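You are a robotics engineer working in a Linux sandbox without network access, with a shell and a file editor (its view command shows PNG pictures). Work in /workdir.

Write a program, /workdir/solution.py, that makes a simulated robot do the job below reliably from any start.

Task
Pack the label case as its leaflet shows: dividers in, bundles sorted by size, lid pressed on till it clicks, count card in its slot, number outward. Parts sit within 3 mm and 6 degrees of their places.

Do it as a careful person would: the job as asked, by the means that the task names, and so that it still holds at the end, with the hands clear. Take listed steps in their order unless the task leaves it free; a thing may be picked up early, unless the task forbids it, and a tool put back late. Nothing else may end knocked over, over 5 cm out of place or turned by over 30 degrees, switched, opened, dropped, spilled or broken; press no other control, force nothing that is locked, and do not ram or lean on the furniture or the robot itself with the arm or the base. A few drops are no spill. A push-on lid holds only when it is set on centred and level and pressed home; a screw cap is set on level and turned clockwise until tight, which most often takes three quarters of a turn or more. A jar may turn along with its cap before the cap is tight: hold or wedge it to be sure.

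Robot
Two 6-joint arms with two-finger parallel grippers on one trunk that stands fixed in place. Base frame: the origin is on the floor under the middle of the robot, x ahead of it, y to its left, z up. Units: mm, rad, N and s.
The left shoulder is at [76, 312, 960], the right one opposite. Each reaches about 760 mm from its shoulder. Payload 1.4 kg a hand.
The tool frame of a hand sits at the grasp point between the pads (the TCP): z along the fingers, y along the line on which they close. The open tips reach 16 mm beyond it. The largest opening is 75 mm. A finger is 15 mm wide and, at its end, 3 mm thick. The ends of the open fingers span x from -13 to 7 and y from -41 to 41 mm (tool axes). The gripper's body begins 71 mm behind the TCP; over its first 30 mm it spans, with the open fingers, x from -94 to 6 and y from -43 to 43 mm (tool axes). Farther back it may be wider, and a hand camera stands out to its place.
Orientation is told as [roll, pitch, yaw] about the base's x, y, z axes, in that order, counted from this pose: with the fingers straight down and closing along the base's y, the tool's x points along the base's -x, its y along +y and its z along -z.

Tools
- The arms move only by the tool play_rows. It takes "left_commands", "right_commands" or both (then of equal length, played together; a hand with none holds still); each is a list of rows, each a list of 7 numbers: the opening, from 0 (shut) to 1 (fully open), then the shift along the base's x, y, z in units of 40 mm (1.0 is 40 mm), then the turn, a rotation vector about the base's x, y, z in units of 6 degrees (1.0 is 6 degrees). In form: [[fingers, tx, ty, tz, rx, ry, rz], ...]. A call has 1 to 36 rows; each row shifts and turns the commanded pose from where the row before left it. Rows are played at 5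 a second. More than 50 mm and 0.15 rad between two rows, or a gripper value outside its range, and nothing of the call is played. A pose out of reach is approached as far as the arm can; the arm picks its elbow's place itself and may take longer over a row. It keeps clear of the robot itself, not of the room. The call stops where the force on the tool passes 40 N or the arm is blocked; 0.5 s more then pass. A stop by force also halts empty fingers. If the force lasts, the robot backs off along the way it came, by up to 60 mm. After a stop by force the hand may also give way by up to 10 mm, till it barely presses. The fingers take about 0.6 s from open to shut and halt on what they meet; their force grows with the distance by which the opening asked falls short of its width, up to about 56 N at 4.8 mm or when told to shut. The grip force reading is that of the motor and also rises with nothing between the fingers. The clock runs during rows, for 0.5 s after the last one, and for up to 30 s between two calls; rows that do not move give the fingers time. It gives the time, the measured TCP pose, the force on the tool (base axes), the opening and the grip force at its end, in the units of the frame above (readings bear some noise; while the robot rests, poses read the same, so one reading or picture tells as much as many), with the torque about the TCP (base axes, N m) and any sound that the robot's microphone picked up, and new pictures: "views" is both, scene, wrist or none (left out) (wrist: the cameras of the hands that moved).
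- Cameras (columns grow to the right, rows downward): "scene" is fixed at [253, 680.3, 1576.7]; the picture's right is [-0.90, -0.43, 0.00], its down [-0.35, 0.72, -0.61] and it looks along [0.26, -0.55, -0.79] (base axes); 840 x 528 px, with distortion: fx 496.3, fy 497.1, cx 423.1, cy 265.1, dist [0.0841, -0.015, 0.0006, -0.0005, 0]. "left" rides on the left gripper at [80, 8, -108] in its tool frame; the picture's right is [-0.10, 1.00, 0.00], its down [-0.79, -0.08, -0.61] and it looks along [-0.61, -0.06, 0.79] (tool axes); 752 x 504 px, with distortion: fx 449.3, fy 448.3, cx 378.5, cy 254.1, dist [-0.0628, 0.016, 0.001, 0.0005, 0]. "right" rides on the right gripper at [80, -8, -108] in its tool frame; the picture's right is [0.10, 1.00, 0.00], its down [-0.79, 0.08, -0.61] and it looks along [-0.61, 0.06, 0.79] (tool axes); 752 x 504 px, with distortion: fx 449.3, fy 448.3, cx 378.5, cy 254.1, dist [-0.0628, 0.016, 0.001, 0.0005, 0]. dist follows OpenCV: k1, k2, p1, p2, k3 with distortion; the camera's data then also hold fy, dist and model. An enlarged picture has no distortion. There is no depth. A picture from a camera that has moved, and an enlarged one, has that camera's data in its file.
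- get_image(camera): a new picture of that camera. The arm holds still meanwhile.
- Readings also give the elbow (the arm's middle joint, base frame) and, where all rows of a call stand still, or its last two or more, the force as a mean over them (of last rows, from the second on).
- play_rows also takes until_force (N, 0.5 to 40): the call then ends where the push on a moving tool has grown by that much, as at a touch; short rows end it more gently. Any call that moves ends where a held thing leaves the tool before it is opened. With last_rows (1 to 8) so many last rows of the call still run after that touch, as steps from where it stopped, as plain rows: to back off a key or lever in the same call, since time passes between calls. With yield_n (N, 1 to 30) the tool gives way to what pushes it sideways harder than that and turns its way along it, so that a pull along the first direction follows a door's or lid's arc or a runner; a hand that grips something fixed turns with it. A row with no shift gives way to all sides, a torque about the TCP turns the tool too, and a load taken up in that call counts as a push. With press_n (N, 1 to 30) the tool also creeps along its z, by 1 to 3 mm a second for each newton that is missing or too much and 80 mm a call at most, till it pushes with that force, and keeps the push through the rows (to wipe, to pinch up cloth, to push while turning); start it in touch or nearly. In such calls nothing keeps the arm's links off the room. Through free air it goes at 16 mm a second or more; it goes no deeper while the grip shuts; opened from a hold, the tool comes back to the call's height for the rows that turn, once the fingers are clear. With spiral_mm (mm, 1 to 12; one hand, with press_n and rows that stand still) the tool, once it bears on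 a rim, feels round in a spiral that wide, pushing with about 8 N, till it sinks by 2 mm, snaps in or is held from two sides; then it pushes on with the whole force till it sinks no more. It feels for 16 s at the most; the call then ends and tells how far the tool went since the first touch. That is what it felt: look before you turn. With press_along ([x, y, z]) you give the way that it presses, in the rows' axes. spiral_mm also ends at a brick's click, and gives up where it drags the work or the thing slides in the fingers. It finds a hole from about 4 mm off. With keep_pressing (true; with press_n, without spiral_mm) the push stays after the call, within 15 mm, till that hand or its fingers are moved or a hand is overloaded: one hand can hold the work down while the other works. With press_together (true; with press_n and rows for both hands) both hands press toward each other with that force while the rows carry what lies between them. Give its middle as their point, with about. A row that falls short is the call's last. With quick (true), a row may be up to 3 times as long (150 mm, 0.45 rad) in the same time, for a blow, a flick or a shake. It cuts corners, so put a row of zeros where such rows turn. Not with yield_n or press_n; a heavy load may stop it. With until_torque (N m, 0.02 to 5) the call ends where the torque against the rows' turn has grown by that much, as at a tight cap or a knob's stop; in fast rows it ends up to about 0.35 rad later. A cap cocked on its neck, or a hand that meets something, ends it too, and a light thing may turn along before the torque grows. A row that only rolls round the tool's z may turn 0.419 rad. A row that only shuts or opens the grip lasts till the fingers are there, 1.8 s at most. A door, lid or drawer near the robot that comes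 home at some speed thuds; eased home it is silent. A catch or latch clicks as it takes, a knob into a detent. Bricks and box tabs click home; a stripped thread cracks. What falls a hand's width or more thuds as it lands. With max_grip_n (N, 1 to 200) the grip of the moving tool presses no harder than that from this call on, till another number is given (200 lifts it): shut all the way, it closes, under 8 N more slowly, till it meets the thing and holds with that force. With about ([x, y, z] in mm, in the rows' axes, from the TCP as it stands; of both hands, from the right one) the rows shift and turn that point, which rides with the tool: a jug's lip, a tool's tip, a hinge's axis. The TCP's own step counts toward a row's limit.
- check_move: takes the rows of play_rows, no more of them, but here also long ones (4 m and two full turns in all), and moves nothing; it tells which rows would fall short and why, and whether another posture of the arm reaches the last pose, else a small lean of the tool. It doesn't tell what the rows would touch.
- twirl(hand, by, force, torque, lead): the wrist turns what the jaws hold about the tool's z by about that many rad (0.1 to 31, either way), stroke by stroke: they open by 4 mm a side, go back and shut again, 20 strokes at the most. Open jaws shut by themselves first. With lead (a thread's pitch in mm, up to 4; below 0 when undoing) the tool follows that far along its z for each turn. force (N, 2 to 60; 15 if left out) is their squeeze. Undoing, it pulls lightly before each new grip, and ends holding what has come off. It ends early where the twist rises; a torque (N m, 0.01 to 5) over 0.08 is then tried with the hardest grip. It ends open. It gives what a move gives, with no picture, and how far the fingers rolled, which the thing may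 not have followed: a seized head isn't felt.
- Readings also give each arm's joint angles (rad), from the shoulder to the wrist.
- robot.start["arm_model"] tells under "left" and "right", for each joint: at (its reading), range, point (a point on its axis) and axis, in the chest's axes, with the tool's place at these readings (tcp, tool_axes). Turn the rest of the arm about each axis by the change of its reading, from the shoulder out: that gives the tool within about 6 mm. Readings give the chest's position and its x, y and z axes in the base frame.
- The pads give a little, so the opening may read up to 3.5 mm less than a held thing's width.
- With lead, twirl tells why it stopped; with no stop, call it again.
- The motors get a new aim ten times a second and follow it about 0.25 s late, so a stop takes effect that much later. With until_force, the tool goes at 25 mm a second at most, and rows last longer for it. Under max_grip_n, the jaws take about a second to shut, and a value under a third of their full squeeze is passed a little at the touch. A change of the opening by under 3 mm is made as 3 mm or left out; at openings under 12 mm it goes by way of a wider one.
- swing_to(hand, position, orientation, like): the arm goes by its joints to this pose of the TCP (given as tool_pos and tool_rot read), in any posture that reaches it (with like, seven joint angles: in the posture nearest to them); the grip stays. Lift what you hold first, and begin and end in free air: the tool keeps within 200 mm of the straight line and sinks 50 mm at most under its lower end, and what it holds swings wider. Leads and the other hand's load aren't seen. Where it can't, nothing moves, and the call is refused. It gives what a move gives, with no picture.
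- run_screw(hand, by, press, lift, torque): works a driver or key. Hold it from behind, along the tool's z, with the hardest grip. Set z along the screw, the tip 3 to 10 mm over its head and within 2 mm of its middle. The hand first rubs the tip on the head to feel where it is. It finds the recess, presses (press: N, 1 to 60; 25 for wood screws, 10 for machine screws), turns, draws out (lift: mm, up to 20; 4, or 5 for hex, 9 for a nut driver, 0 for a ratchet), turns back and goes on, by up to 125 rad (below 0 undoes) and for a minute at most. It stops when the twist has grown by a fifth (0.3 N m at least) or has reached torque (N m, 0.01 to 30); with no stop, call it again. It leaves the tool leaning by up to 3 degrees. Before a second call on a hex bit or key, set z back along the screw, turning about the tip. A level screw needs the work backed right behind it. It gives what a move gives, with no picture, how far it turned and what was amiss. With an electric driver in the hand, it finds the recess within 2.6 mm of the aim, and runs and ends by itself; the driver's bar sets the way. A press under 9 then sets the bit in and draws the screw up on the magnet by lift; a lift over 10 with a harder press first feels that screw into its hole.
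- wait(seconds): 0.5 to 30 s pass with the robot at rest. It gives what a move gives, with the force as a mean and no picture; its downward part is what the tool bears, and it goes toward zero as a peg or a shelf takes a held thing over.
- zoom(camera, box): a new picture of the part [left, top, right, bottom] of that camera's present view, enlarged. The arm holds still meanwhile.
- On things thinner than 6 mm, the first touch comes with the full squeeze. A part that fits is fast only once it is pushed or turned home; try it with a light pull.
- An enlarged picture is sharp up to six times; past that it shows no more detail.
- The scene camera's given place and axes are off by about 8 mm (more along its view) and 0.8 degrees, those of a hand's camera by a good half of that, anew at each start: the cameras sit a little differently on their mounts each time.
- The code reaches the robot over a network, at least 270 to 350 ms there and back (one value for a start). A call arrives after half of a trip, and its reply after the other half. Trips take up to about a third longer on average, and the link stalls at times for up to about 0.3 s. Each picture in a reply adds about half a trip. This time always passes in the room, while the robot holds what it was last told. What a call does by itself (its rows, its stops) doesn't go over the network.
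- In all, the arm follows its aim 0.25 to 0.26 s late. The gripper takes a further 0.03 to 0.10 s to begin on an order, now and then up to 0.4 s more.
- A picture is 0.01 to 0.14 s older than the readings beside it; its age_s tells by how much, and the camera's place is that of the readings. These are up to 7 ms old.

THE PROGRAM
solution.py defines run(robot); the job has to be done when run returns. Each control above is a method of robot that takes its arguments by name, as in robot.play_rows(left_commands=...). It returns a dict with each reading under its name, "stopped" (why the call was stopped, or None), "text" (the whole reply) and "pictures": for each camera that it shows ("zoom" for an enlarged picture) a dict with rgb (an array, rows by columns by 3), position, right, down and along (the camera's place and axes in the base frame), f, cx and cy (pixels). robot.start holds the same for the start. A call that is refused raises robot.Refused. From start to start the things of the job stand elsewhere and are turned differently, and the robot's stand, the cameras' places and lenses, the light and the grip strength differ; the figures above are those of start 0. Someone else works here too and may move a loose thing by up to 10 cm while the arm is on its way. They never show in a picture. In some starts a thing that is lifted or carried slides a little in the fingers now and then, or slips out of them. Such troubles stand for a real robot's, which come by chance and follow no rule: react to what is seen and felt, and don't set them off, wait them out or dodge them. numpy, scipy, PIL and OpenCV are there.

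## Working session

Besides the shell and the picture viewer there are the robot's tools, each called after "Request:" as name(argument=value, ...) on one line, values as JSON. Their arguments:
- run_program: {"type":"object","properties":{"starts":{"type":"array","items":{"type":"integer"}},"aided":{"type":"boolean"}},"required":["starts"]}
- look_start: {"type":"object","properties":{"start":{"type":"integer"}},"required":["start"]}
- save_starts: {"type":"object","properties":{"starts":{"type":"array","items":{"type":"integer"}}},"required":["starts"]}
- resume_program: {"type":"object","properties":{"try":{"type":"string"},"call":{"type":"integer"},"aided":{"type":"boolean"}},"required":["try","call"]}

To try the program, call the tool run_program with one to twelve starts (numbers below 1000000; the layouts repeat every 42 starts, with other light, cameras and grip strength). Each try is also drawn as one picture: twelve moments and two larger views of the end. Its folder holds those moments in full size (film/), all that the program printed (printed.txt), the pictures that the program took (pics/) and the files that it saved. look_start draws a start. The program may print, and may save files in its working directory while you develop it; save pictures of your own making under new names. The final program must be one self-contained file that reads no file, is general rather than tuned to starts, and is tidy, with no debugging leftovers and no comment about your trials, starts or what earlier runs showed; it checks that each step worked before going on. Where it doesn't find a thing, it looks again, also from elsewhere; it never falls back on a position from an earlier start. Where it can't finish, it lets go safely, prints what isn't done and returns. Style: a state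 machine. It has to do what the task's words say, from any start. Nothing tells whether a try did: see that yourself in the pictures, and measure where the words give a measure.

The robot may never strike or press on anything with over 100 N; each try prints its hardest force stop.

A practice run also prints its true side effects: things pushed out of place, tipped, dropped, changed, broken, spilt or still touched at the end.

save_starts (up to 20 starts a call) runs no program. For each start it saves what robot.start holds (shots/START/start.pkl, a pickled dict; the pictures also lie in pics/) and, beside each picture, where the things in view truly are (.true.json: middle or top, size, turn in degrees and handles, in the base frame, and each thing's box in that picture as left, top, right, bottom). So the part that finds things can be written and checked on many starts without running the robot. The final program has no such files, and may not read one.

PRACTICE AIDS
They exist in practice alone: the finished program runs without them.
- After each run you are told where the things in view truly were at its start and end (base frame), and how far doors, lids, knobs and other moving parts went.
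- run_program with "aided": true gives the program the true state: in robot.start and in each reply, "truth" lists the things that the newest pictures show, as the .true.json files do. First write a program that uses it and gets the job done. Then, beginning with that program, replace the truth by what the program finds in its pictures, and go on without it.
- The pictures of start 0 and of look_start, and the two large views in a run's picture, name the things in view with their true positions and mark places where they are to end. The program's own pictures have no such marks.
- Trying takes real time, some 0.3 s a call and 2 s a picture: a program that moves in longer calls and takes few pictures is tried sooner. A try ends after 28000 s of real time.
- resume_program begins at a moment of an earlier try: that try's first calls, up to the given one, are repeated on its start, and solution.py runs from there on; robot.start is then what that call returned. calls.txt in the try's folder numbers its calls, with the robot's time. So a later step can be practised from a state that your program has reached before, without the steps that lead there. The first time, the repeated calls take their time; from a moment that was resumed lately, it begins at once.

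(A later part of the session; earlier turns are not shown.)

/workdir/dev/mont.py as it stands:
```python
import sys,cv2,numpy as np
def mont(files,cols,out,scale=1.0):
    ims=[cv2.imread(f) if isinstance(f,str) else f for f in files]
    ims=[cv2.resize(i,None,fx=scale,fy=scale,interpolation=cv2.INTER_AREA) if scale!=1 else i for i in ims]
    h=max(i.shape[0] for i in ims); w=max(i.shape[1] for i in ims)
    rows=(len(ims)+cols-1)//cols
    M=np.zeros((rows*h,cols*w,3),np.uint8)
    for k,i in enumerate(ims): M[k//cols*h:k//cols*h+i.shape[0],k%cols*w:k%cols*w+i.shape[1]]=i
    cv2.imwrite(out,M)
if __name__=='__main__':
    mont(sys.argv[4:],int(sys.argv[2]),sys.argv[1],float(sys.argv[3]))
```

View /workdir/pics/lay.png

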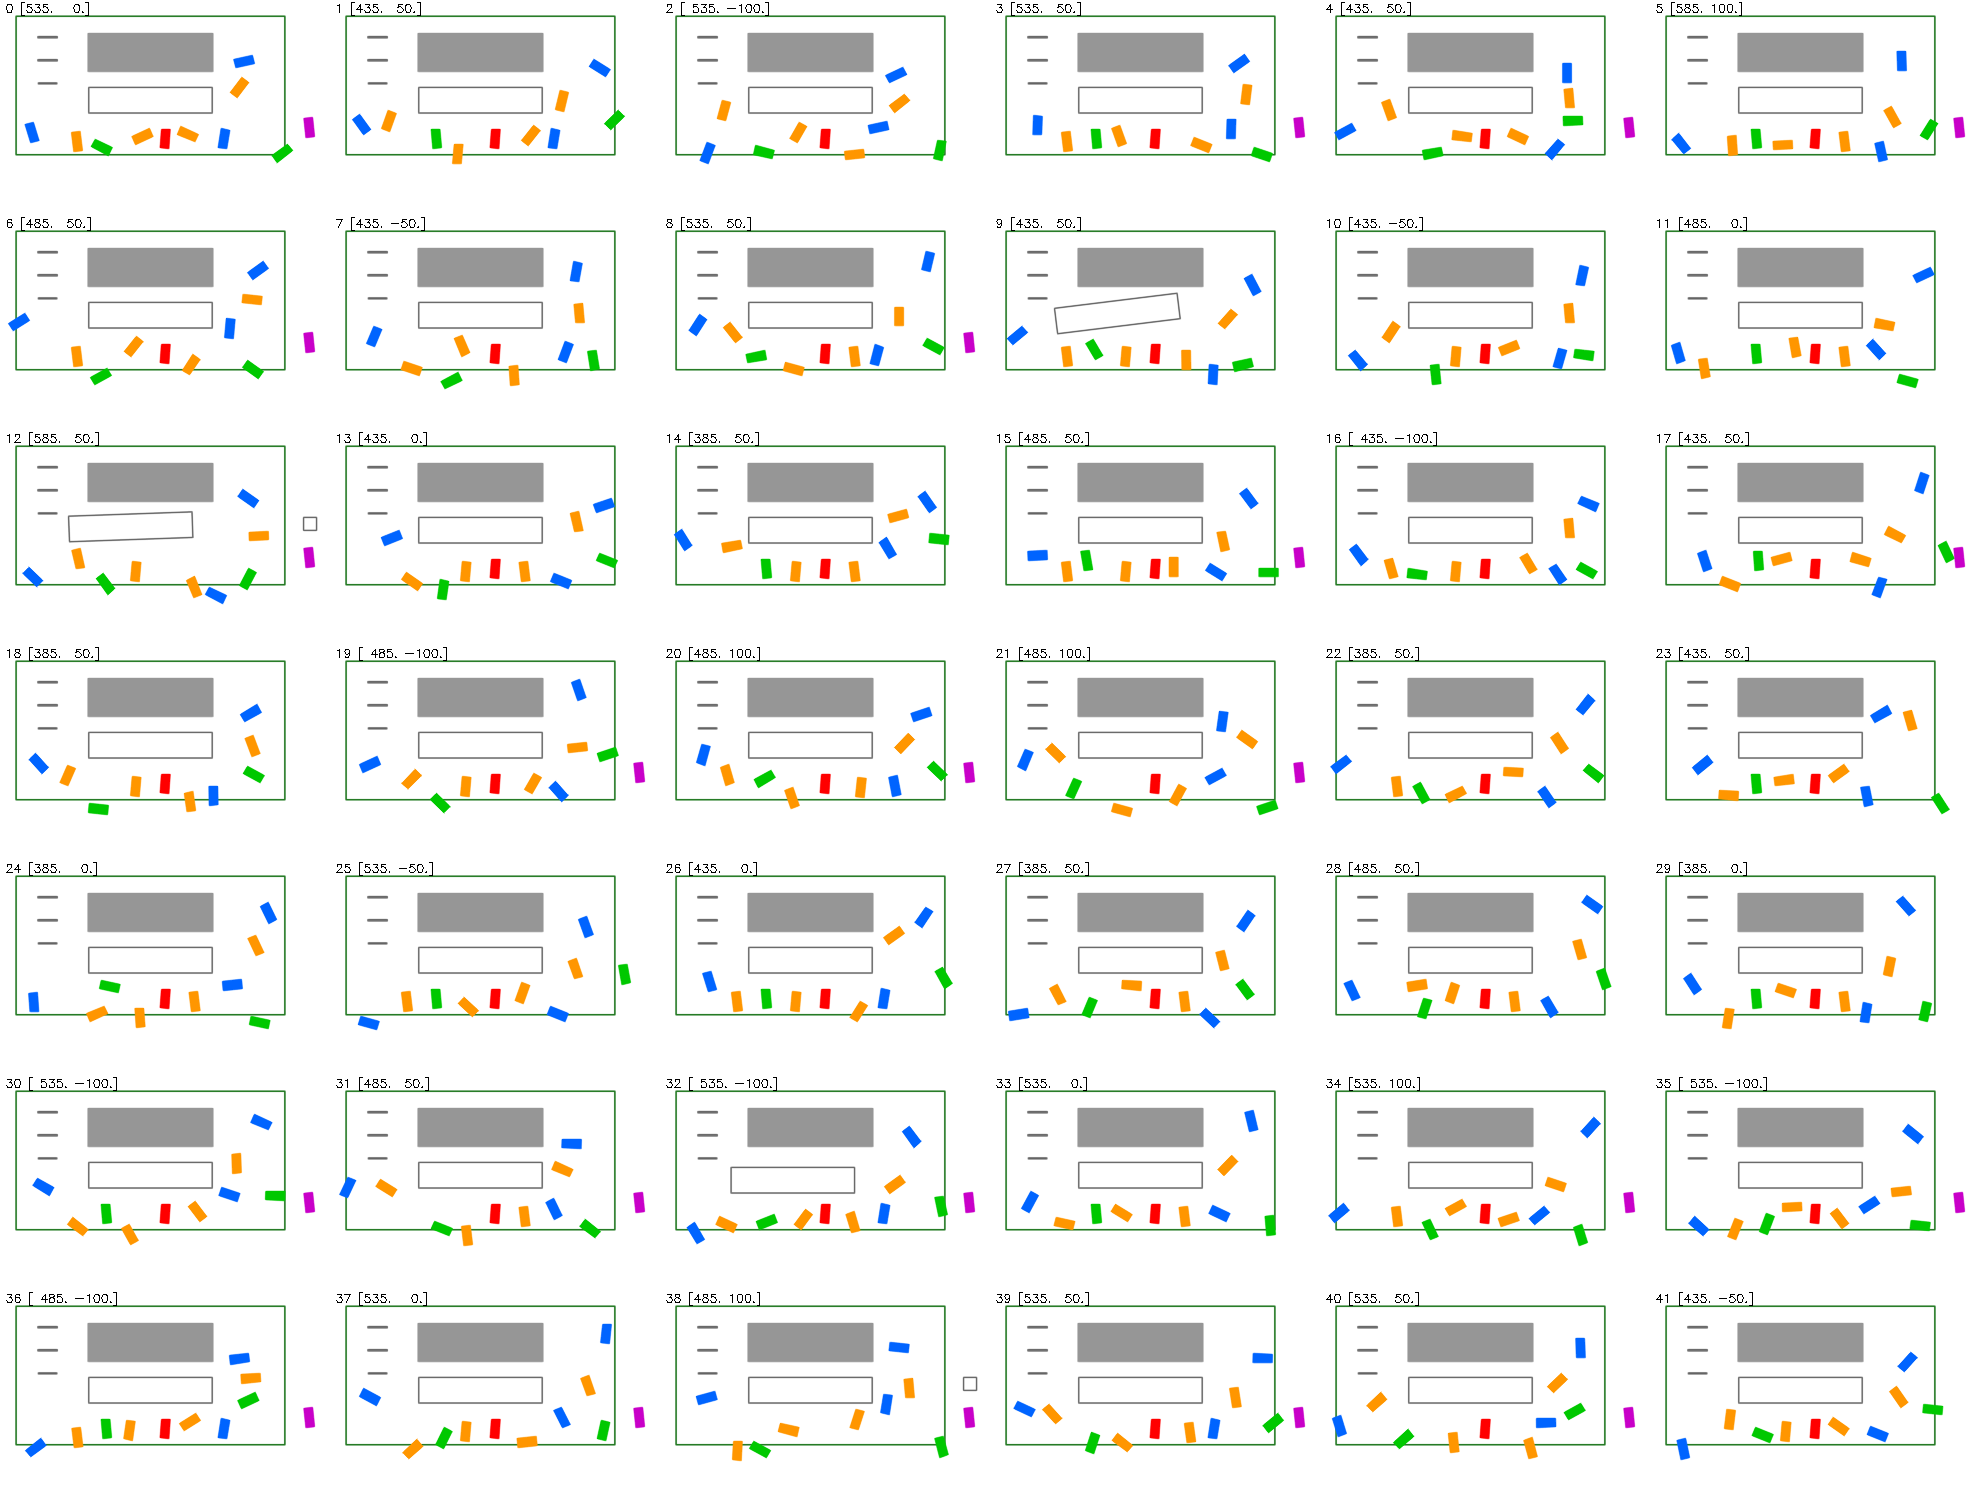

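```bash
cd /workdir && python3 -c "
import pickle,numpy as np
np.set_printoptions(precision=3,suppress=True,linewidth=200)
for h in ('left','right'):
  A=[]
  for s in range(44):
    d=pickle.load(open(f'shots/{s}/start.pkl','rb')); m=d['arm_model'][h]
    P=np.array(m['point']); ax=np.array(m['axis']); q=np.array(m['at']); T=np.array(m['tool_axes']); tcp=np.array(m['tcp'])
    n=ax[1]; r=np.array([n[1],-n[0],0]); az=np.arctan2(r[1],r[0])
    el=lambda v: np.arctan2(v@r,v[2])
    # wrist centre
    t=np.linalg.lstsq(np.c_[ax[5],-ax[6]],P[6]-P[5],rcond=None)[0]; W=P[5]+t[0]*ax[5]; W2=P[6]+t[1]*ax[6]
    a2,a3,a4=el(P[3]-P[1]),el(P[4]-P[3]),el(W-P[4])%(2*np.pi)
    A.append([*P[0],(P[1]-P[0])@r,np.linalg.norm(P[3]-P[1]),np.linalg.norm(P[4]-P[3]),np.linalg.norm(W-P[4]),(W-P[0])@n,np.linalg.norm(W-W2),*(T@(tcp-W)),az-q[0]*ax[0][2],a2-q[1],a3-a2-q[3],a4-a3-q[4],(W-P[4])@ax[5],*(tcp+[0,0,960]-d[h+'_tool_pos']),*(q-d[h+'_joint angles'])[[0,1]]])
  A=np.array(A); print(A.mean(0)); print(A.std(0)); print(m['range'])
for s in range(0,44,3):
    d=pickle.load(open(f'shots/{s}/start.pkl','rb')); print(s,d['left_tool_pos'],d['left_tool_rot'],d['right_tool_pos'],d['right_tool_rot'],d['chest position'],[(p['f'],p['rgb'].shape[:2]) for p in d['pictures'].values()], d['pictures']['left']['dist'][:2],d['pictures']['scene']['dist'][:2])
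print({p['model'] for s in range(44) for p in pickle.load(open(f'shots/{s}/start.pkl','rb'))['pictures'].values()})
"
```

```text
[ 60.    300.    -40.9    20.001 263.997 252.253  74.007  -0.004   0.03   43.997  -0.002 166.298   0.     -0.     -0.24    0.24   -0.003   0.03   -0.023   0.007   0.     -0.   ]
[0.    0.    0.    0.03  0.034 0.044 0.039 0.028 0.023 0.038 0.037 0.039 0.    0.    0.    0.001 0.04  0.131 0.113 0.086 0.001 0.001]
[[-2.58309, 3.01942], [-1.53589, 2.05949], [0.0, 0.0], [0.03491, 3.05433], [-1.53589, 1.53589], [0.03491, 3.10669], [-2.05949, 2.05949]]
[  60.    -300.     -40.9     19.996  263.999  252.238   73.999    0.001    0.033   43.993    0.004  166.307    0.      -0.      -0.24     0.24    -0.006   -0.011   -0.039    0.011    0.      -0.   ]
[0.    0.    0.    0.033 0.032 0.04  0.042 0.033 0.022 0.039 0.036 0.042 0.    0.    0.    0.001 0.046 0.109 0.111 0.098 0.001 0.001]
[[-2.58309, 3.01942], [-1.53589, 2.05949], [0.0, 0.0], [0.03491, 3.05433], [-1.53589, 1.53589], [0.03491, 3.10669], [-2.05949, 2.05949]]
0 [317.9, 533.6, 954.1] [0.01, 0.001, 0.002] [304.6, -136.5, 955.4] [0.005, 0.0, 0.003] [-0.1, 0.1, 959.9] [(496.3, (528, 840)), (449.3, (504, 752)), (449.3, (504, 752))] [-0.063  0.016] [ 0.084 -0.015]
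3 [341.6, 197.3, 955.6] [0.007, 0.005, -0.001] [315.9, -111.8, 955.3] [-0.001, -0.005, 0.004] [0.1, -0.0, 960.0] [(644.5, (528, 840)), (449.3, (504, 752)), (449.3, (504, 752))] [-0.063  0.016] [ 0.084 -0.015]
6 [352.8, 177.3, 955.3] [-0.008, -0.002, -0.001] [323.4, -84.6, 955.6] [0.007, -0.002, 0.001] [0.1, 0.0, 959.7] [(642.9, (528, 840)), (449.3, (504, 752)), (449.3, (504, 752))] [-0.063  0.016] [ 0.084 -0.015]
9 [375.1, 276.0, 955.4] [0.0, 0.007, 0.0] [270.8, -32.8, 955.7] [0.005, 0.002, 0.004] [0.0, -0.1, 960.0] [(636.3, (528, 840)), (449.3, (504, 752)), (449.3, (504, 752))] [-0.063  0.016] [ 0.084 -0.015]
12 [240.0, 483.0, 1001.3] [0.007, 0.0, 0.007] [278.5, -436.7, 989.9] [-0.007, -0.002, -0.002] [-0.1, -0.1, 959.9] [(516.8, (528, 840)), (449.3, (504, 752)), (449.3, (504, 752))] [-0.063  0.016] [ 0.084 -0.015]
15 [323.5, 225.5, 983.7] [-0.003, 0.0, -0.002] [318.6, -99.9, 955.5] [0.007, 0.0, 0.002] [-0.2, -0.1, 960.1] [(686.8, (528, 840)), (449.3, (504, 752)), (449.3, (504, 752))] [-0.063  0.016] [ 0.084 -0.015]
18 [331.6, 216.0, 954.8] [0.002, -0.003, -0.004] [267.7, -57.6, 955.4] [0.004, -0.004, 0.002] [0.0, -0.2, 959.9] [(660.5, (528, 840)), (449.3, (504, 752)), (449.3, (504, 752))] [-0.063  0.016] [ 0.084 -0.015]
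21 [321.4, 230.6, 1012.7] [-0.005, -0.005, -0.002] [272.1, -24.6, 955.3] [0.005, 0.0, 0.004] [-0.1, 0.2, 959.9] [(695.6, (528, 840)), (449.3, (504, 752)), (449.3, (504, 752))] [-0.063  0.016] [ 0.084 -0.015]
24 [293.1, 158.9, 1010.7] [-0.002, 0.002, -0.002] [308.9, -128.9, 979.5] [-0.003, -0.003, 0.003] [0.2, 0.0, 960.0] [(687.1, (528, 840)), (449.3, (504, 752)), (449.3, (504, 752))] [-0.063  0.016] [ 0.084 -0.015]
27 [291.3, 162.4, 981.0] [-0.005, 0.002, -0.002] [264.6, -65.1, 1006.0] [0.003, 0.002, 0.003] [0.1, 0.0, 960.1] [(662.0, (528, 840)), (449.3, (504, 752)), (449.3, (504, 752))] [-0.063  0.016] [ 0.084 -0.015]
30 [282.8, 426.3, 992.4] [0.009, 0.004, 0.002] [337.7, -205.3, 980.2] [0.005, -0.002, 0.002] [-0.0, -0.0, 959.9] [(691.5, (528, 840)), (449.3, (504, 752)), (449.3, (504, 752))] [-0.063  0.016] [ 0.084 -0.015]
33 [253.4, 467.3, 1014.6] [0.012, -0.002, 0.002] [321.5, -90.0, 955.6] [0.005, 0.002, 0.002] [0.1, -0.0, 960.0] [(695.6, (528, 840)), (449.3, (504, 752)), (449.3, (504, 752))] [-0.063  0.016] [ 0.084 -0.015]
36 [323.4, 78.3, 955.6] [0.0, 0.005, -0.003] [325.0, -224.0, 991.0] [0.005, -0.002, 0.002] [-0.1, 0.2, 960.0] [(695.6, (528, 840)), (449.3, (504, 752)), (449.3, (504, 752))] [-0.063  0.016] [ 0.084 -0.015]
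39 [321.6, 229.6, 1009.1] [0.007, 0.004, 0.0] [326.6, -73.6, 955.3] [0.002, -0.003, 0.004] [0.1, 0.1, 960.0] [(695.6, (528, 840)), (449.3, (504, 752)), (449.3, (504, 752))] [-0.063  0.016] [ 0.084 -0.015]
42 [311.9, 121.0, 955.1] [0.0, -0.005, -0.002] [310.3, -123.6, 955.2] [0.008, -0.002, 0.006] [0.1, 0.0, 960.0] [(629.9, (528, 840)), (449.3, (504, 752)), (449.3, (504, 752))] [-0.063  0.016] [ 0.084 -0.015]
{'radial'}
```

```bash
cd /workdir && cat > dev/kin.py <<'E'
import numpy as np, cv2
from scipy.spatial.transform import Rotation
def rot(v): return cv2.Rodrigues(np.asarray(v,float))[0]
def rotvec(R): return Rotation.from_matrix(R).as_rotvec()
def pose(R=None,p=(0,0,0)):
    T=np.eye(4); T[:3,3]=p
    if R is not None: T[:3,:3]=R
    return T
def inv(T): return pose(T[:3,:3].T,-T[:3,:3].T@T[:3,3])
def apply(T,P): return np.asarray(P,float)@T[:3,:3].T+T[:3,3]
def rx(a): c,s=np.cos(a),np.sin(a); return np.array([[1,0,0],[0,c,-s],[0,s,c]])
def ry(a): c,s=np.cos(a),np.sin(a); return np.array([[c,0,s],[0,1,0],[-s,0,c]])
def rz(a): c,s=np.cos(a),np.sin(a); return np.array([[c,-s,0],[s,c,0],[0,0,1]])
DOWN=np.diag([-1.,1,-1])
BASE={'left':np.array([60.,300,960]),'right':np.array([60.,-300,960])}
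SIGN={'left':np.array([-1,1,1,1,-1,-1.]),'right':np.ones(6)}
KINK=np.arctan2(60,245); L2,L3,L4=264,252.24,74; TOOL=np.array([44,0,166.3])
def tool_of(o,h):
    r=o[h+'_tool_rot']; return pose(rz(r[2])@ry(r[1])@rx(r[0])@DOWN,o[h+'_tool_pos'])
def q_of(o,h):
    q=np.delete(o[h+'_joint angles'],2); q[4]-=np.pi/2; return q*SIGN[h]
def chain(h,q):
    R=rz(q[0]); P=[BASE[h]]; A=[R[:,2]]
    P.append(P[-1]+R@[20,0,0]); A.append(R[:,1]); R=R@ry(q[1])
    P.append(P[-1]+R@[0,0,L2]); A.append(R[:,1]); R=R@ry(q[2])
    P.append(P[-1]+R@[-60,0,245]); A.append(R[:,1]); R=R@ry(q[3])
    P.append(P[-1]+R@[0,0,L4]); A.append(R[:,0]); R=R@rx(q[4])
    P.append(P[-1]); A.append(R[:,2]); R=R@rz(q[5])
    return pose(R,P[-1]+R@TOOL),np.array(P),np.array(A)
def fk(h,q): return chain(h,q)[0]
def ik(h,T):
    R=T[:3,:3]; W=T[:3,3]-R@TOOL-BASE[h]; a=np.arctan2(W[1],W[0]); M=rz(-a)@R
    p=np.arctan2(M[0,2],M[2,2])%(2*np.pi); r=np.hypot(W[0],W[1])-20-L4*np.sin(p); z=W[2]-L4*np.cos(p)
    d=np.hypot(r,z); e=np.arccos(np.clip((d*d-L2**2-L3**2)/(2*L2*L3),-1,1))
    s=np.arctan2(r,z)-np.arctan2(L3*np.sin(e),L2+L3*np.cos(e))
    return np.array([a,s,e+KINK,p-s-e-KINK,-np.arcsin(M[1,2]),np.arctan2(M[1,0],M[1,1])]),L2+L3-d
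def cam_of(p): return pose(np.c_[p['right'],p['down'],p['along']],p['position'])
if __name__=='__main__':
    import pickle
    np.set_printoptions(precision=4,suppress=True,linewidth=200)
    for s in (0,3):
        d=pickle.load(open(f'/workdir/shots/{s}/start.pkl','rb'))
        for h in BASE:
            print(q_of(d,h),ik(h,tool_of(d,h))[0]-q_of(d,h)); print((inv(tool_of(d,h))@cam_of(d['pictures'][h]))[:3].ravel())
E
python3 dev/kin.py
cat > dev/ex.py <<'E'
import sys,pickle,time; sys.path.insert(0,'/workdir/dev')
from kin import *
np.set_printoptions(precision=2,suppress=True,linewidth=200)
class X:
    def __init__(s,robot):
        s.r=robot; s.o=robot.start; s.cmd={h:tool_of(s.o,h) for h in BASE}; s.g={h:1. for h in BASE}; s.log=[]
    def rows(s,h,Ts,step=25,ang=.1):
        rows=[]; C=s.cmd[h]
        for T in Ts:
            d=T[:3,3]-C[:3,3]; v=rotvec(T[:3,:3]@C[:3,:3].T)
            n=max(1,int(np.ceil(max(np.linalg.norm(d)/step,np.linalg.norm(v)/ang))))
            rows+=[[float(x) for x in (s.g[h],*(d/n/40),*(v/n/np.radians(6)))]]*n; C=T
        return rows
    def go(s,h,Ts,tag='',step=25,ang=.1,hold=0,**kw):
        if not isinstance(Ts,list): Ts=[Ts]
        rows=s.rows(h,Ts+[Ts[-1]]*hold,step,ang); s.cmd[h]=Ts[-1]
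        while len(rows)>36: s.r.play_rows(**{h+'_commands':rows[:36]}); rows=rows[36:]
        s.o=o=s.r.play_rows(**{h+'_commands':rows},**kw)
        T=tool_of(o,h); C=s.cmd[h]
        print(tag,h,o['clock'],'err',T[:3,3]-C[:3,3],'dq',(ik(h,T)[0]-ik(h,C)[0])*1000,'F',o[h+'_force'],o['stopped'] or '')
        s.log.append(dict(tag=tag,h=h,cmd=C.copy(),o=o)); return o
    def save(s): pickle.dump(s.log,open('log.pkl','wb'))
E
cat > solution.py <<'E'
import sys; sys.path.insert(0,'/workdir/dev')
from ex import *
def run(robot):
    x=X(robot); h='left'; t0=time.time()
    o=x.go(h,x.cmd[h],'still'); print(o['text'])
    T=pose(ry(-.25)@DOWN,[520,120,830])
    x.go(h,T,'go'); x.go(h,T,'still'); x.go(h,T,'still',hold=5)
    for ax in range(3):
        for d in (1,2,3,4,6,8,10,9,8,7,6,4,2,0):
            x.go(h,pose(p=np.eye(3)[ax]*d)@T,f'ax{ax} {d}')
    for d in (1,2,3,2,1,0):
        x.go(h,T@pose(rz(np.radians(d))),f'roll {d}')
    print(time.time()-t0)
    x.go(h,T,'pic',views='both')
    print(time.time()-t0)
    x.save()
E
```

```text
[ 0.654   0.422   1.414   1.3    -0.0092  0.653 ] [ 0.001   0.0009 -0.0006 -0.      0.0007  0.    ]
[  -0.0963   -0.787    -0.6094   79.8943    0.9954   -0.0769   -0.0581    7.8354   -0.0011   -0.6122    0.7906 -107.5472]
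[ 0.513   0.229   1.669   1.241  -0.0048  0.51  ] [ 0.0006 -0.0003 -0.0016  0.0021  0.0004  0.0006]
[   0.0986   -0.7864   -0.6098   79.9236    0.9951    0.0772    0.0613   -7.2202   -0.0011   -0.6129    0.7902 -108.0375]
[-0.309   0.274   1.611   1.264  -0.0052 -0.305 ] [ 0.0008  0.0003 -0.0011  0.0003  0.     -0.0022]
[  -0.0986   -0.7868   -0.6092   79.8475    0.9951   -0.0779   -0.0603    8.1751   -0.0001   -0.6122    0.7907 -107.7475]
[0.562  0.314  1.559  1.267  0.0032 0.56  ] [ 0.0005 -0.0002 -0.0012 -0.0007  0.0003 -0.0015]
[   0.0966   -0.7875   -0.6087   79.2888    0.9953    0.0767    0.0587   -7.3891    0.0004   -0.6115    0.7913 -108.3905]
```

Request:
run_program(starts=[1])

```text
start 1: the program ran to its end; ended at 60 s after 53 calls; force stops 0; side effects: none; picture: runs/007_start1/film.png
truly, at the start (base frame, mm): divider middle [550.0, 295.0, 753.0], turned 0.0 degrees; divider middle [495.0, 295.0, 753.0], turned 0.0 degrees; xxl label bundle middle [342.0, 333.0, 752.0], turned 125.0 degrees; xxxl label bundle middle [351.0, 268.0, 752.0], turned -110.0 degrees; xl label bundle middle [308.0, 155.0, 752.0], turned -85.0 degrees; xxxl label bundle middle [272.0, 104.0, 752.0], turned -95.0 degrees; xxxl label bundle middle [316.0, -70.0, 752.0], turned -129.0 degrees; xxl label bundle middle [308.0, -125.0, 752.0], turned -99.0 degrees; xl label bundle middle [353.0, -269.0, 752.0], turned -135.0 degrees; xxxl label bundle middle [398.0, -144.0, 752.0], turned 76.0 degrees; xxl label bundle middle [476.0, -234.0, 752.0], turned -32.0 degrees; count card middle [440.0, 295.0, 760.0], turned -90.0 degrees; case lid middle [400.0, 50.0, 764.0], turned -90.0 degrees; l label bundle middle [308.0, 15.0, 752.0], turned -94.0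 degrees; green work board middle [435.0, 50.0, 740.0], turned -90.0 degrees; label case middle [513.0, 50.0, 748.0], turned -90.0 degrees
truly, at the end (base frame, mm): divider middle [550.0, 295.0, 753.0], turned 0.0 degrees; divider middle [495.0, 295.0, 753.0], turned 0.0 degrees; xxl label bundle middle [342.0, 333.0, 752.0], turned 125.0 degrees; xxxl label bundle middle [351.0, 268.0, 752.0], turned -110.0 degrees; xl label bundle middle [308.0, 155.0, 752.0], turned -85.0 degrees; xxxl label bundle middle [272.0, 104.0, 752.0], turned -95.0 degrees; xxxl label bundle middle [316.0, -70.0, 752.0], turned -129.0 degrees; xxl label bundle middle [308.0, -125.0, 752.0], turned -99.0 degrees; xl label bundle middle [353.0, -269.0, 752.0], turned -135.0 degrees; xxxl label bundle middle [398.0, -144.0, 752.0], turned 76.0 degrees; xxl label bundle middle [476.0, -234.0, 752.0], turned -32.0 degrees; count card middle [440.0, 295.0, 760.0], turned -90.0 degrees; case lid middle [400.0, 50.0, 764.0], turned -90.0 degrees; label case middle [513.0, 50.0, 748.0], turned -90.0 degrees; green work board middle [435.0, 50.0, 740.0], turned -90.0 degrees; l label bundle middle [308.0, 15.0, 752.0], turned -94.0 degrees
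2, -0.1] 
ax1 6 left 33.6 err [0.7 0.6 0. ] dq [ 1.02 -3.4   6.58 -7.98 -1.47  1.41] F [-2.6, 0.9, -0.4] 
ax1 4 left 34.6 err [1.1 1.5 0.4] dq [ 3.01 -3.6   5.35 -6.72 -1.02  3.36] F [-3.5, 1.0, 0.3] 
ax1 2 left 35.7 err [0.1 1.6 0.1] dq [ 2.72 -5.93 10.73 -7.86 -0.41  2.91] F [-2.8, 1.4, -0.6] 
ax1 0 left 36.9 err [ 1.  -0.1  0.1] dq [ 0.54 -1.75  3.19 -6.89  0.23  1.02] F [4.8, -1.6, 0.0] 
ax2 1 left 38.0 err [ 0.5  0.2 -1.1] dq [ 0.8   0.28  4.07 -6.65  0.42  0.99] F [-1.4, 0.1, -0.4] 
ax2 2 left 39.0 err [ 0.9 -0.5 -0.7] dq [-0.35  1.96 -0.59 -4.51 -0.21 -0.05] F [0.4, 0.0, -0.2] 
ax2 3 left 40.1 err [ 0.5 -0.3 -1.5] dq [-0.26  0.42  5.48 -9.04 -0.19  0.03] F [3.1, -1.6, 0.8] 
ax2 4 left 41.1 err [ 0.  -0.5 -1.6] dq [ -1.01  -1.48   9.37 -10.97  -0.36  -0.7 ] F [1.6, -0.6, -1.1] 
ax2 6 left 42.2 err [ 0.2 -0.5 -1.6] dq [-0.73  0.53  5.59 -8.29  0.06 -0.51] F [-0.1, -1.0, 0.1] 
ax2 8 left 43.2 err [ 0.1  0.3 -0.9] dq [ 0.64  0.64  2.45 -3.14  0.15  0.62] F [0.4, 0.4, -0.8] 
ax2 10 left 44.3 err [-0.4  0.1 -1.6] dq [-0.11 -0.83  7.95 -7.11 -0.02 -0.1 ] F [0.1, -0.6, 0.2] 
ax2 9 left 45.3 err [-0.4  0.7 -1.2] dq [ 1.03 -2.23  8.9  -6.59 -0.22 -0.95] F [-1.6, 0.7, 0.4] 
ax2 8 left 46.4 err [-1.4  0.1 -0.7] dq [-0.59 -3.96  9.98 -4.08  0.57 -0.74] F [2.2, -0.1, 0.0] 
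ax2 7 left 47.4 err [-1.1  0.1  0. ] dq [-0.37 -3.11  5.61 -0.58  0.62 -0.53] F [-0.4, 0.3, -0.2] 
ax2 6 left 48.5 err [-0.6  0.   0.8] dq [ 0.06 -5.55  7.1  -3.2   1.53  0.21] F [0.3, -0.2, 1.1] 
ax2 4 left 49.6 err [ 0.  -0.1  0.8] dq [ 0.31 -2.53  1.55 -0.7   1.59  0.45] F [-0.2, 0.2, -0.6] 
ax2 2 left 50.7 err [ 0.  -0.4  1.2] dq [-0.75 -0.31 -4.27  4.64 -0.17 -0.73] F [-2.5, 0.3, 0.3] 
ax2 0 left 51.8 err [1.1 0.2 1.1] dq [ 1.43 -0.46 -3.36  0.34  0.68 -0.24] F [-0.6, 0.2, -0.1] 
roll 1 left 52.8 err [1.1 0.5 0.7] dq [ 2.79 -1.61  0.41 -2.91  2.41 -2.76] F [1.3, -0.5, 0.9] 
roll 2 left 53.8 err [1.1 0.5 0.2] dq [ 1.77 -2.46  4.07 -6.75 -0.86 -3.69] F [-2.6, 0.9, -0.4] 
roll 3 left 54.9 err [ 0.   0.4 -0.7] dq [ 0.3  -2.46  7.49 -6.83 -1.97 -2.52] F [2.9, -0.7, -0.3] 
roll 2 left 55.9 err [-1.   0.  -1.6] dq [-1.19 -0.25  6.77 -4.07 -1.43 -0.42] F [2.8, -1.3, -0.2] 
roll 1 left 57.0 err [0.3 0.4 0.1] dq [ 1.65  2.1  -4.34  3.2   3.1   4.42] F [-1.1, 0.6, -0.7] 
roll 0 left 58.0 err [-0.8 -0.1 -1.3] dq [-0.92  2.93 -0.42  1.6   0.47  3.59] F [3.1, -1.1, -0.3] 
73.79205846786499
pic left 59.1 err [-0.9  0.  -1.3] dq [-0.81  2.22  0.91  0.8   0.95  5.65] F [2.6, -0.5, -0.4] 
77.86849308013916
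```

```bash
cd /workdir && head -42 runs/007_start1/printed.txt | cut -c1-170; ls runs/007_start1/pics; python3 dev/mont.py pics/m.png 2 1 runs/007_start1/pics/001_*.png
```

```text
still left 0.9 err [ 0.  -0.2  0. ] dq [-0.57  0.35 -0.4   0.05  0.   -0.57] F [-0.5, -0.7, -0.5] 
clock: 0.9
left_tool_pos: [293.5, 158.8, 989.2]
left_tool_rot: [-0.003, 0.002, -0.002]
left_force: [-0.5, -0.7, -0.5]
left_mean force: [0.04, 0.18, -0.12]
left_wrist_torque: [0.02, -0.01, -0.02]
left_grip_width: 75.0
left_grasp_force: 0.0
left_joint angles: [0.469, 0.148, 0.0, 1.63, 1.363, 1.567, 0.466]
left_elbow: [113.1, 273.1, 1221.0]
right_tool_pos: [262.7, -72.3, 987.1]
right_tool_rot: [0.007, 0.0, 0.002]
right_force: [-0.3, 0.5, 0.5]
right_mean force: [-0.25, -0.05, -0.43]
right_wrist_torque: [0.04, -0.03, -0.04]
right_grip_width: 75.0
right_grasp_force: 0.0
right_joint angles: [0.744, 0.239, 0.0, 1.527, 1.37, 1.566, 0.74]
right_elbow: [121.0, -243.8, 1216.0]
left joints allow a turn about the tool's z of: [2.618, -1.571]
chest position: [0.0, -0.1, 960.1]
chest axes: [[1.0, 0.0, 0.0], [0.0, 1.0, 0.0], [0.0, 0.0, 1.0]]
go left 4.2 err [-2.5 -1.5 -0.4] dq [ -3.85 -10.69  21.44 -12.16   0.86  -6.51] F [-0.5, 1.7, 1.3] 
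still left 5.2 err [-2.6 -1.6 -0.5] dq [ -4.12 -10.87  22.16 -12.68   0.79  -6.77] F [-1.3, 0.2, 0.6] 
still left 7.2 err [-2.6 -1.5 -0.5] dq [ -3.93 -11.05  22.5  -12.86   0.84  -6.58] F [-0.2, 0.1, 1.1] 
ax0 1 left 8.3 err [-1.9 -0.9 -0.1] dq [ -2.53 -11.67  22.18 -13.91   0.45  -5.04] F [-3.4, 1.1, 0.0] 
ax0 2 left 9.3 err [-0.7 -1.2 -0.2] dq [-2.2  -5.51 11.24 -9.15  0.53 -4.72] F [-5.3, 2.2, 0.2] 
ax0 3 left 10.4 err [ 0.4 -0.5  0. ] dq [ -0.02  -4.61   8.93 -10.18   1.27  -2.4 ] F [-3.2, 0.7, -0.6] 
ax0 4 left 11.5 err [-0.2 -0.7 -0.4] dq [ -0.83  -6.78  14.58 -13.58   1.08  -3.19] F [-2.1, 1.2, -0.2] 
ax0 6 left 12.5 err [-0.5 -0.9 -0.5] dq [ -1.41  -7.92  17.12 -14.93   0.95  -3.76] F [-6.0, 2.1, 0.2] 
ax0 8 left 13.6 err [ 0.5  0.  -1.1] dq [  0.36  -3.49  11.27 -12.95  -0.49  -2.09] F [-3.0, 0.7, -0.3] 
ax0 10 left 14.6 err [ 0.2 -0.2 -0.2] dq [ -0.22  -5.48  11.39 -11.04  -0.62  -2.66] F [-4.4, 2.0, -1.0] 
ax0 9 left 15.7 err [ 1.3 -0.2  0. ] dq [ 0.56  0.    0.33 -5.53 -0.44 -1.9 ] F [-1.9, 0.4, 0.2] 
ax0 8 left 16.7 err [-0.7  0.1 -1.2] dq [-0.18 -1.45  7.44 -4.87 -0.16 -2.22] F [2.9, -1.4, -0.2] 
ax0 7 left 17.7 err [-1.5  0.4 -1.4] dq [-0.08 -4.57 14.02 -7.38  0.22 -2.19] F [2.9, -1.1, 0.8] 
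ax0 6 left 18.8 err [-1.3  0.8 -1.8] dq [ 0.19 -3.04 12.72 -6.93 -1.59 -2.  ] F [2.4, -1.0, -0.6] 
ax0 4 left 19.8 err [-0.9  0.4 -0.4] dq [ 0.1  -4.76 10.44 -5.69  0.02  0.1 ] F [7.3, -2.1, 0.5] 
ax0 2 left 20.9 err [-0.4  0.5 -0.9] dq [ 0.9   0.27  3.02 -1.49  0.91  0.71] F [5.4, -1.6, -0.1] 
ax0 0 left 21.9 err [ 0.   1.  -1.1] dq [ 2.13  1.41  1.73 -1.44  1.2   1.92] F [2.3, -0.5, -0.1] 
ax1 1 left 22.9 err [-0.7  1.  -1.5] dq [ 1.63 -1.41  8.55 -5.31  0.85  0.45] F [2.5, -0.3, 0.1] 
ax1 2 left 24.0 err [-0.4  1.1 -0.9] dq [ 1.79 -2.97  9.11 -6.12 -0.05 -0.2 ] F [1.4, -1.1, 0.8] 
000_left.json
000_left.png
000_right.json
000_right.png
000_scene.json
000_scene.png
064_left.json
064_left.png
064_scene.json
064_scene.png[ WARN:0@0.013] global loadsave.cpp:275 findDecoder imread_('runs/007_start1/pics/001_*.png'): can't open/read file: check file path/integrity
Traceback (most recent call last):
  File "/workdir/dev/mont.py", line 11, in <module>
    mont(sys.argv[4:],int(sys.argv[2]),sys.argv[1],float(sys.argv[3]))
    ~~~~^^^^^^^^^^^^^^^^^^^^^^^^^^^^^^^^^^^^^^^^^^^^^^^^^^^^^^^^^^^^^^
  File "/workdir/dev/mont.py", line 5, in mont
    h=max(i.shape[0] for i in ims); w=max(i.shape[1] for i in ims)
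  File "/workdir/dev/mont.py", line 5, in <genexpr>
    h=max(i.shape[0] for i in ims); w=max(i.shape[1] for i in ims)
          ^^^^^^^
AttributeError: 'NoneType' object has no attribute 'shape'
```

View /workdir/pics/m.png

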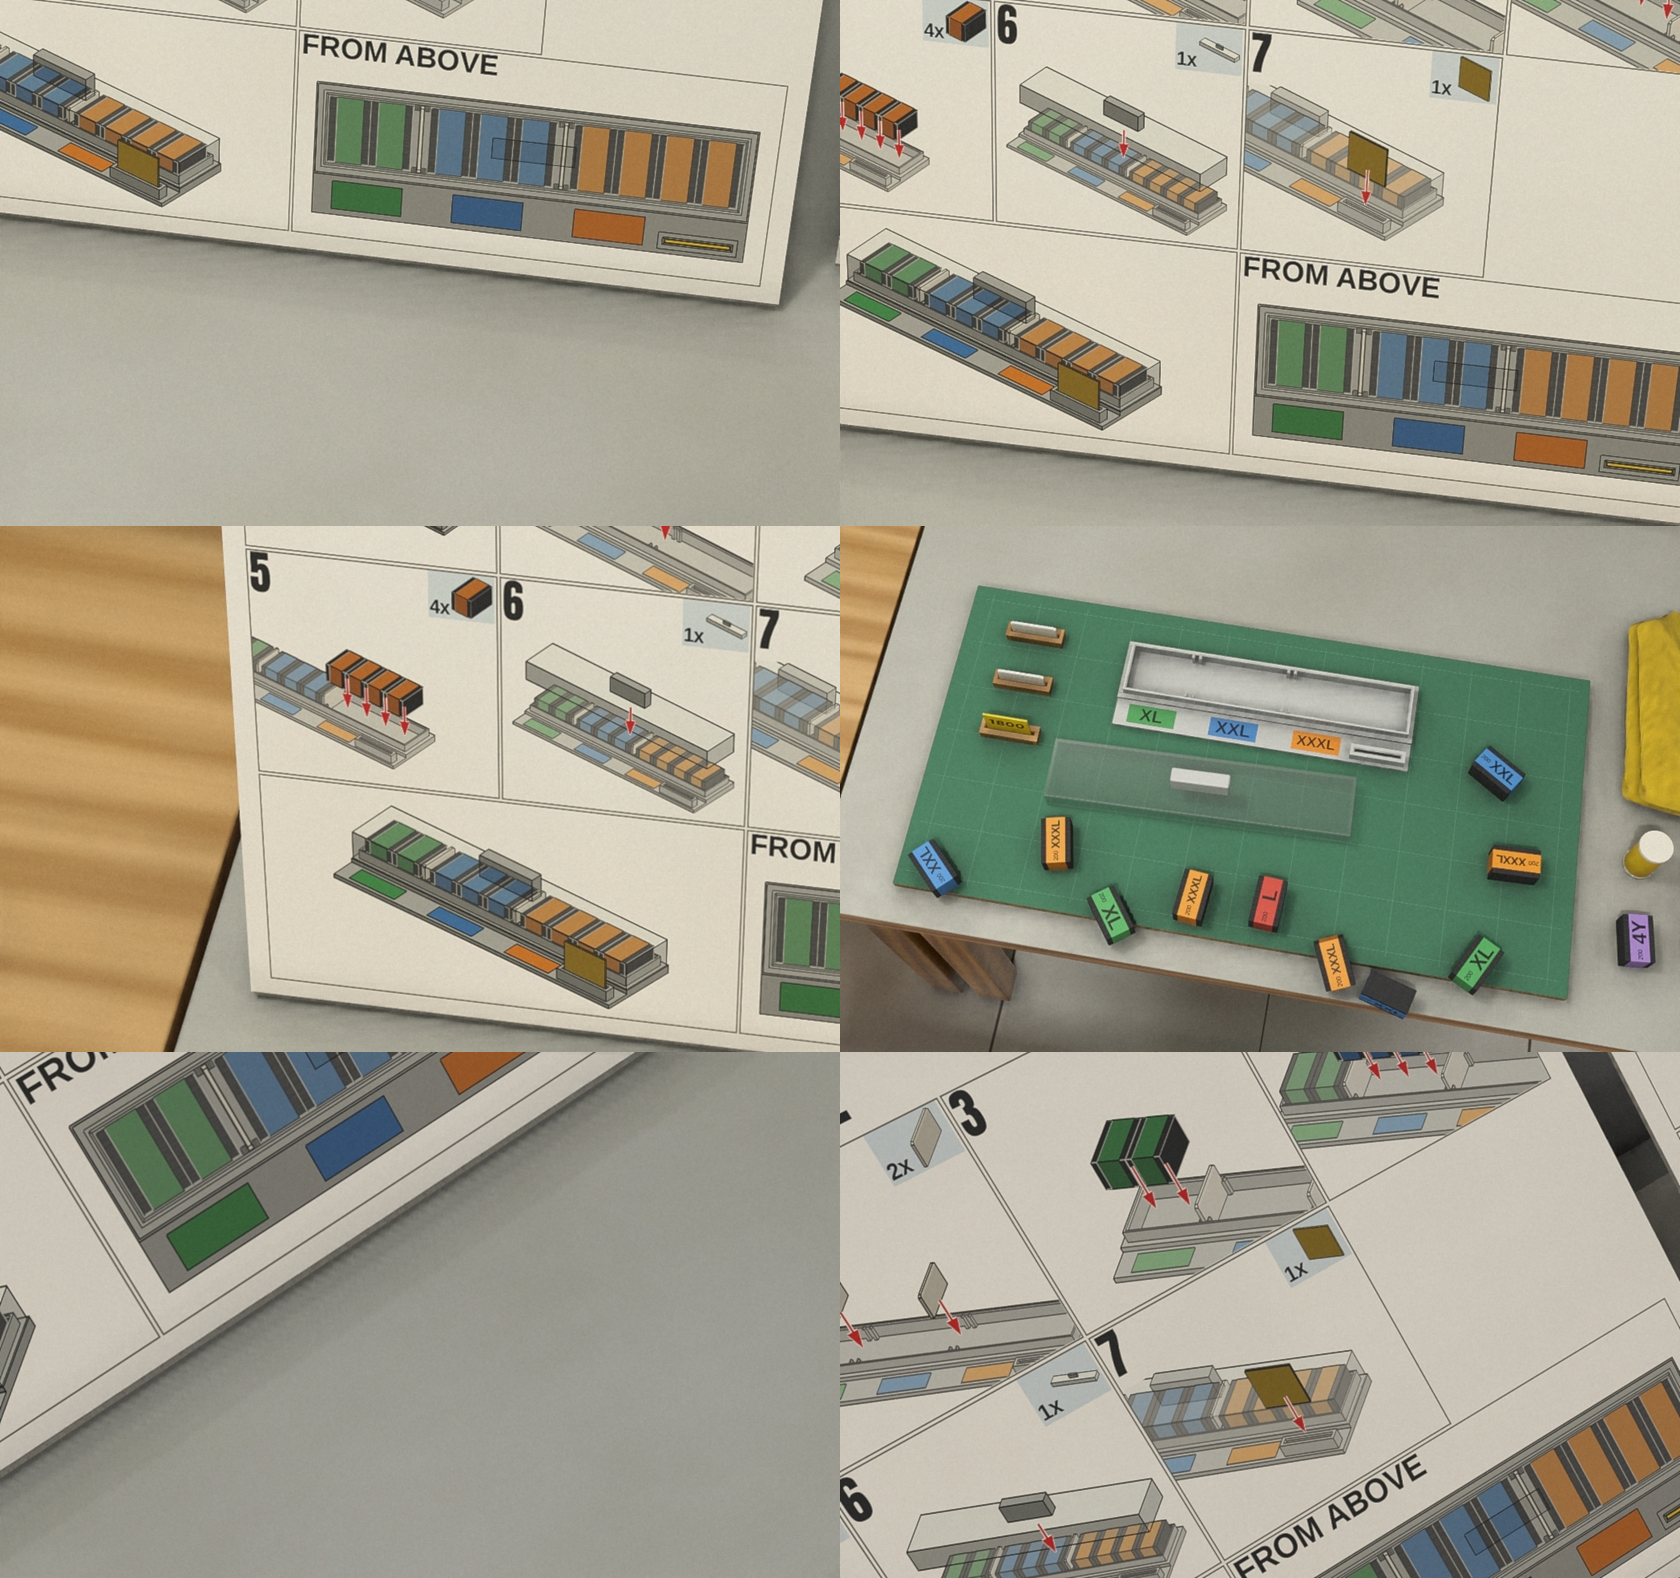

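```bash
cd /workdir && python3 dev/mont.py pics/m1.png 2 1 runs/007_start1/pics/064_*.png
```

```text
(no output)
```

View /workdir/pics/m1.png

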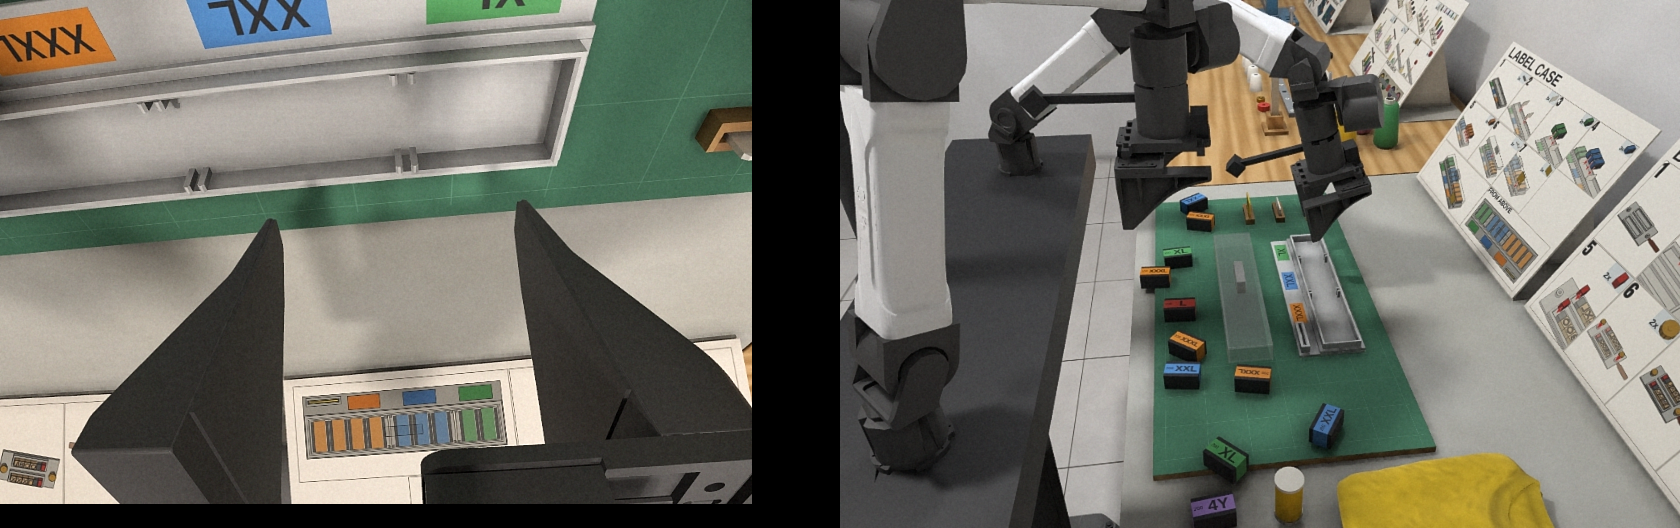

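```bash
cd /workdir && cat > solution.py <<'E'
import sys; sys.path.insert(0,'/workdir/dev')
from ex import *
def proj(p,X):
    d=np.array(X,float)-p['position']; z=d@p['along']
    x,y=d@p['right']/z,d@p['down']/z; r=x*x+y*y; k=p['dist']; s=1+k[0]*r+k[1]*r*r
    return np.array([p['f']*x*s+p['cx'],p['fy']*y*s+p['cy']]),z
def run(robot):
    x=X(robot); t0=time.time(); print('t0',t0)
    st=robot.start; p=st['pictures']['scene']
    b=[t for t in st['truth'] if t['name']=='count card'][0]['centre']
    b=np.array([b[0]-5,b[1]-245,740.])
    def P(p,yaw,lean,roll=0): return pose(rz(np.radians(yaw))@ry(-np.radians(lean))@rx(np.radians(roll))@DOWN,b+p)
    def zs(h,Xp,w,tag):
        u,z=proj(p,Xp); r=max(70,w*p['f']/z); u=np.clip(u,[r,r*.628],[840-r,528-r*.628])
        o=robot.zoom(camera='scene',box=[int(v) for v in (u[0]-r,u[1]-r*.628,u[0]+r,u[1]+r*.628)]); x.log.append(dict(tag=tag,h=h,o=o,prev=x.o))
    park={'left':pose(DOWN,[280,430,950]),'right':pose(DOWN,[280,-430,950])}
    x.go('right',park['right'])
    for h,s in (('left',1),('right',-1)):
        L=[((-110,60*s,190),0,0),((-60,0,130),0,10),((0,80*s,100),0,15),((60,100*s,60),0,25),((70,20*s,55),0,35),((80,70*s,45),0,32),((-20,150*s,110),-60*s,10),((30,110*s,70),-90*s,5,-8*s),((-120,150*s,80),-40*s,0),((-120,200*s,80),-90*s,20),((-100,60*s,90),40*s,0),((0,245*s,75),90*s,0),((0,245*s,75),-90*s,10)]
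        for i,l in enumerate(L):
            T=P(*l); q,m=ik(h,T)
            if m<3 or abs(q[5])>2 or abs(q[3])>1.5: print('skip',i,q,m); continue
            up=pose(p=[0,0,20])
            x.go(h,[up@x.cmd[h],up@T,T] if i else T,f'p{i}',step=35,ang=.14,hold=1,views='wrist')
            if i==3 and h=='left':
                w=x.o['pictures'][h]; u,z=proj(w,b+[335,115,40]); print(u)
            if i in(2,6) and h=='left':
                zs(h,apply(T,[-10,0,-70]),200,'grip'); zs(h,apply(T,[0,0,-10]),60,'tips')
            if i==2:
                if h=='left':
                    w=x.o['pictures'][h]; u,z=proj(w,b+[345,115,60]); print(u)
                    o=robot.zoom(camera=h,box=[int(u[0]-150),int(min(u[1],400)-100),int(u[0]+150),int(min(u[1],400)+100)]); x.log.append(dict(tag='leaf',h=h,o=o))
                for g in (.6,.35,.12,0):
                    x.g[h]=g; x.go(h,T,f'g{g}',views='wrist'); print(x.o[h+'_grip_width'],x.o[h+'_grasp_force'])
                if h=='left': zs(h,apply(T,[0,0,-10]),60,'tips0')
                x.g[h]=1
        x.go(h,[pose(p=[0,0,60])@x.cmd[h],park[h]],step=35,ang=.14)
    print(time.time()-t0)
    x.save()
E
```

```text
(no output)
```

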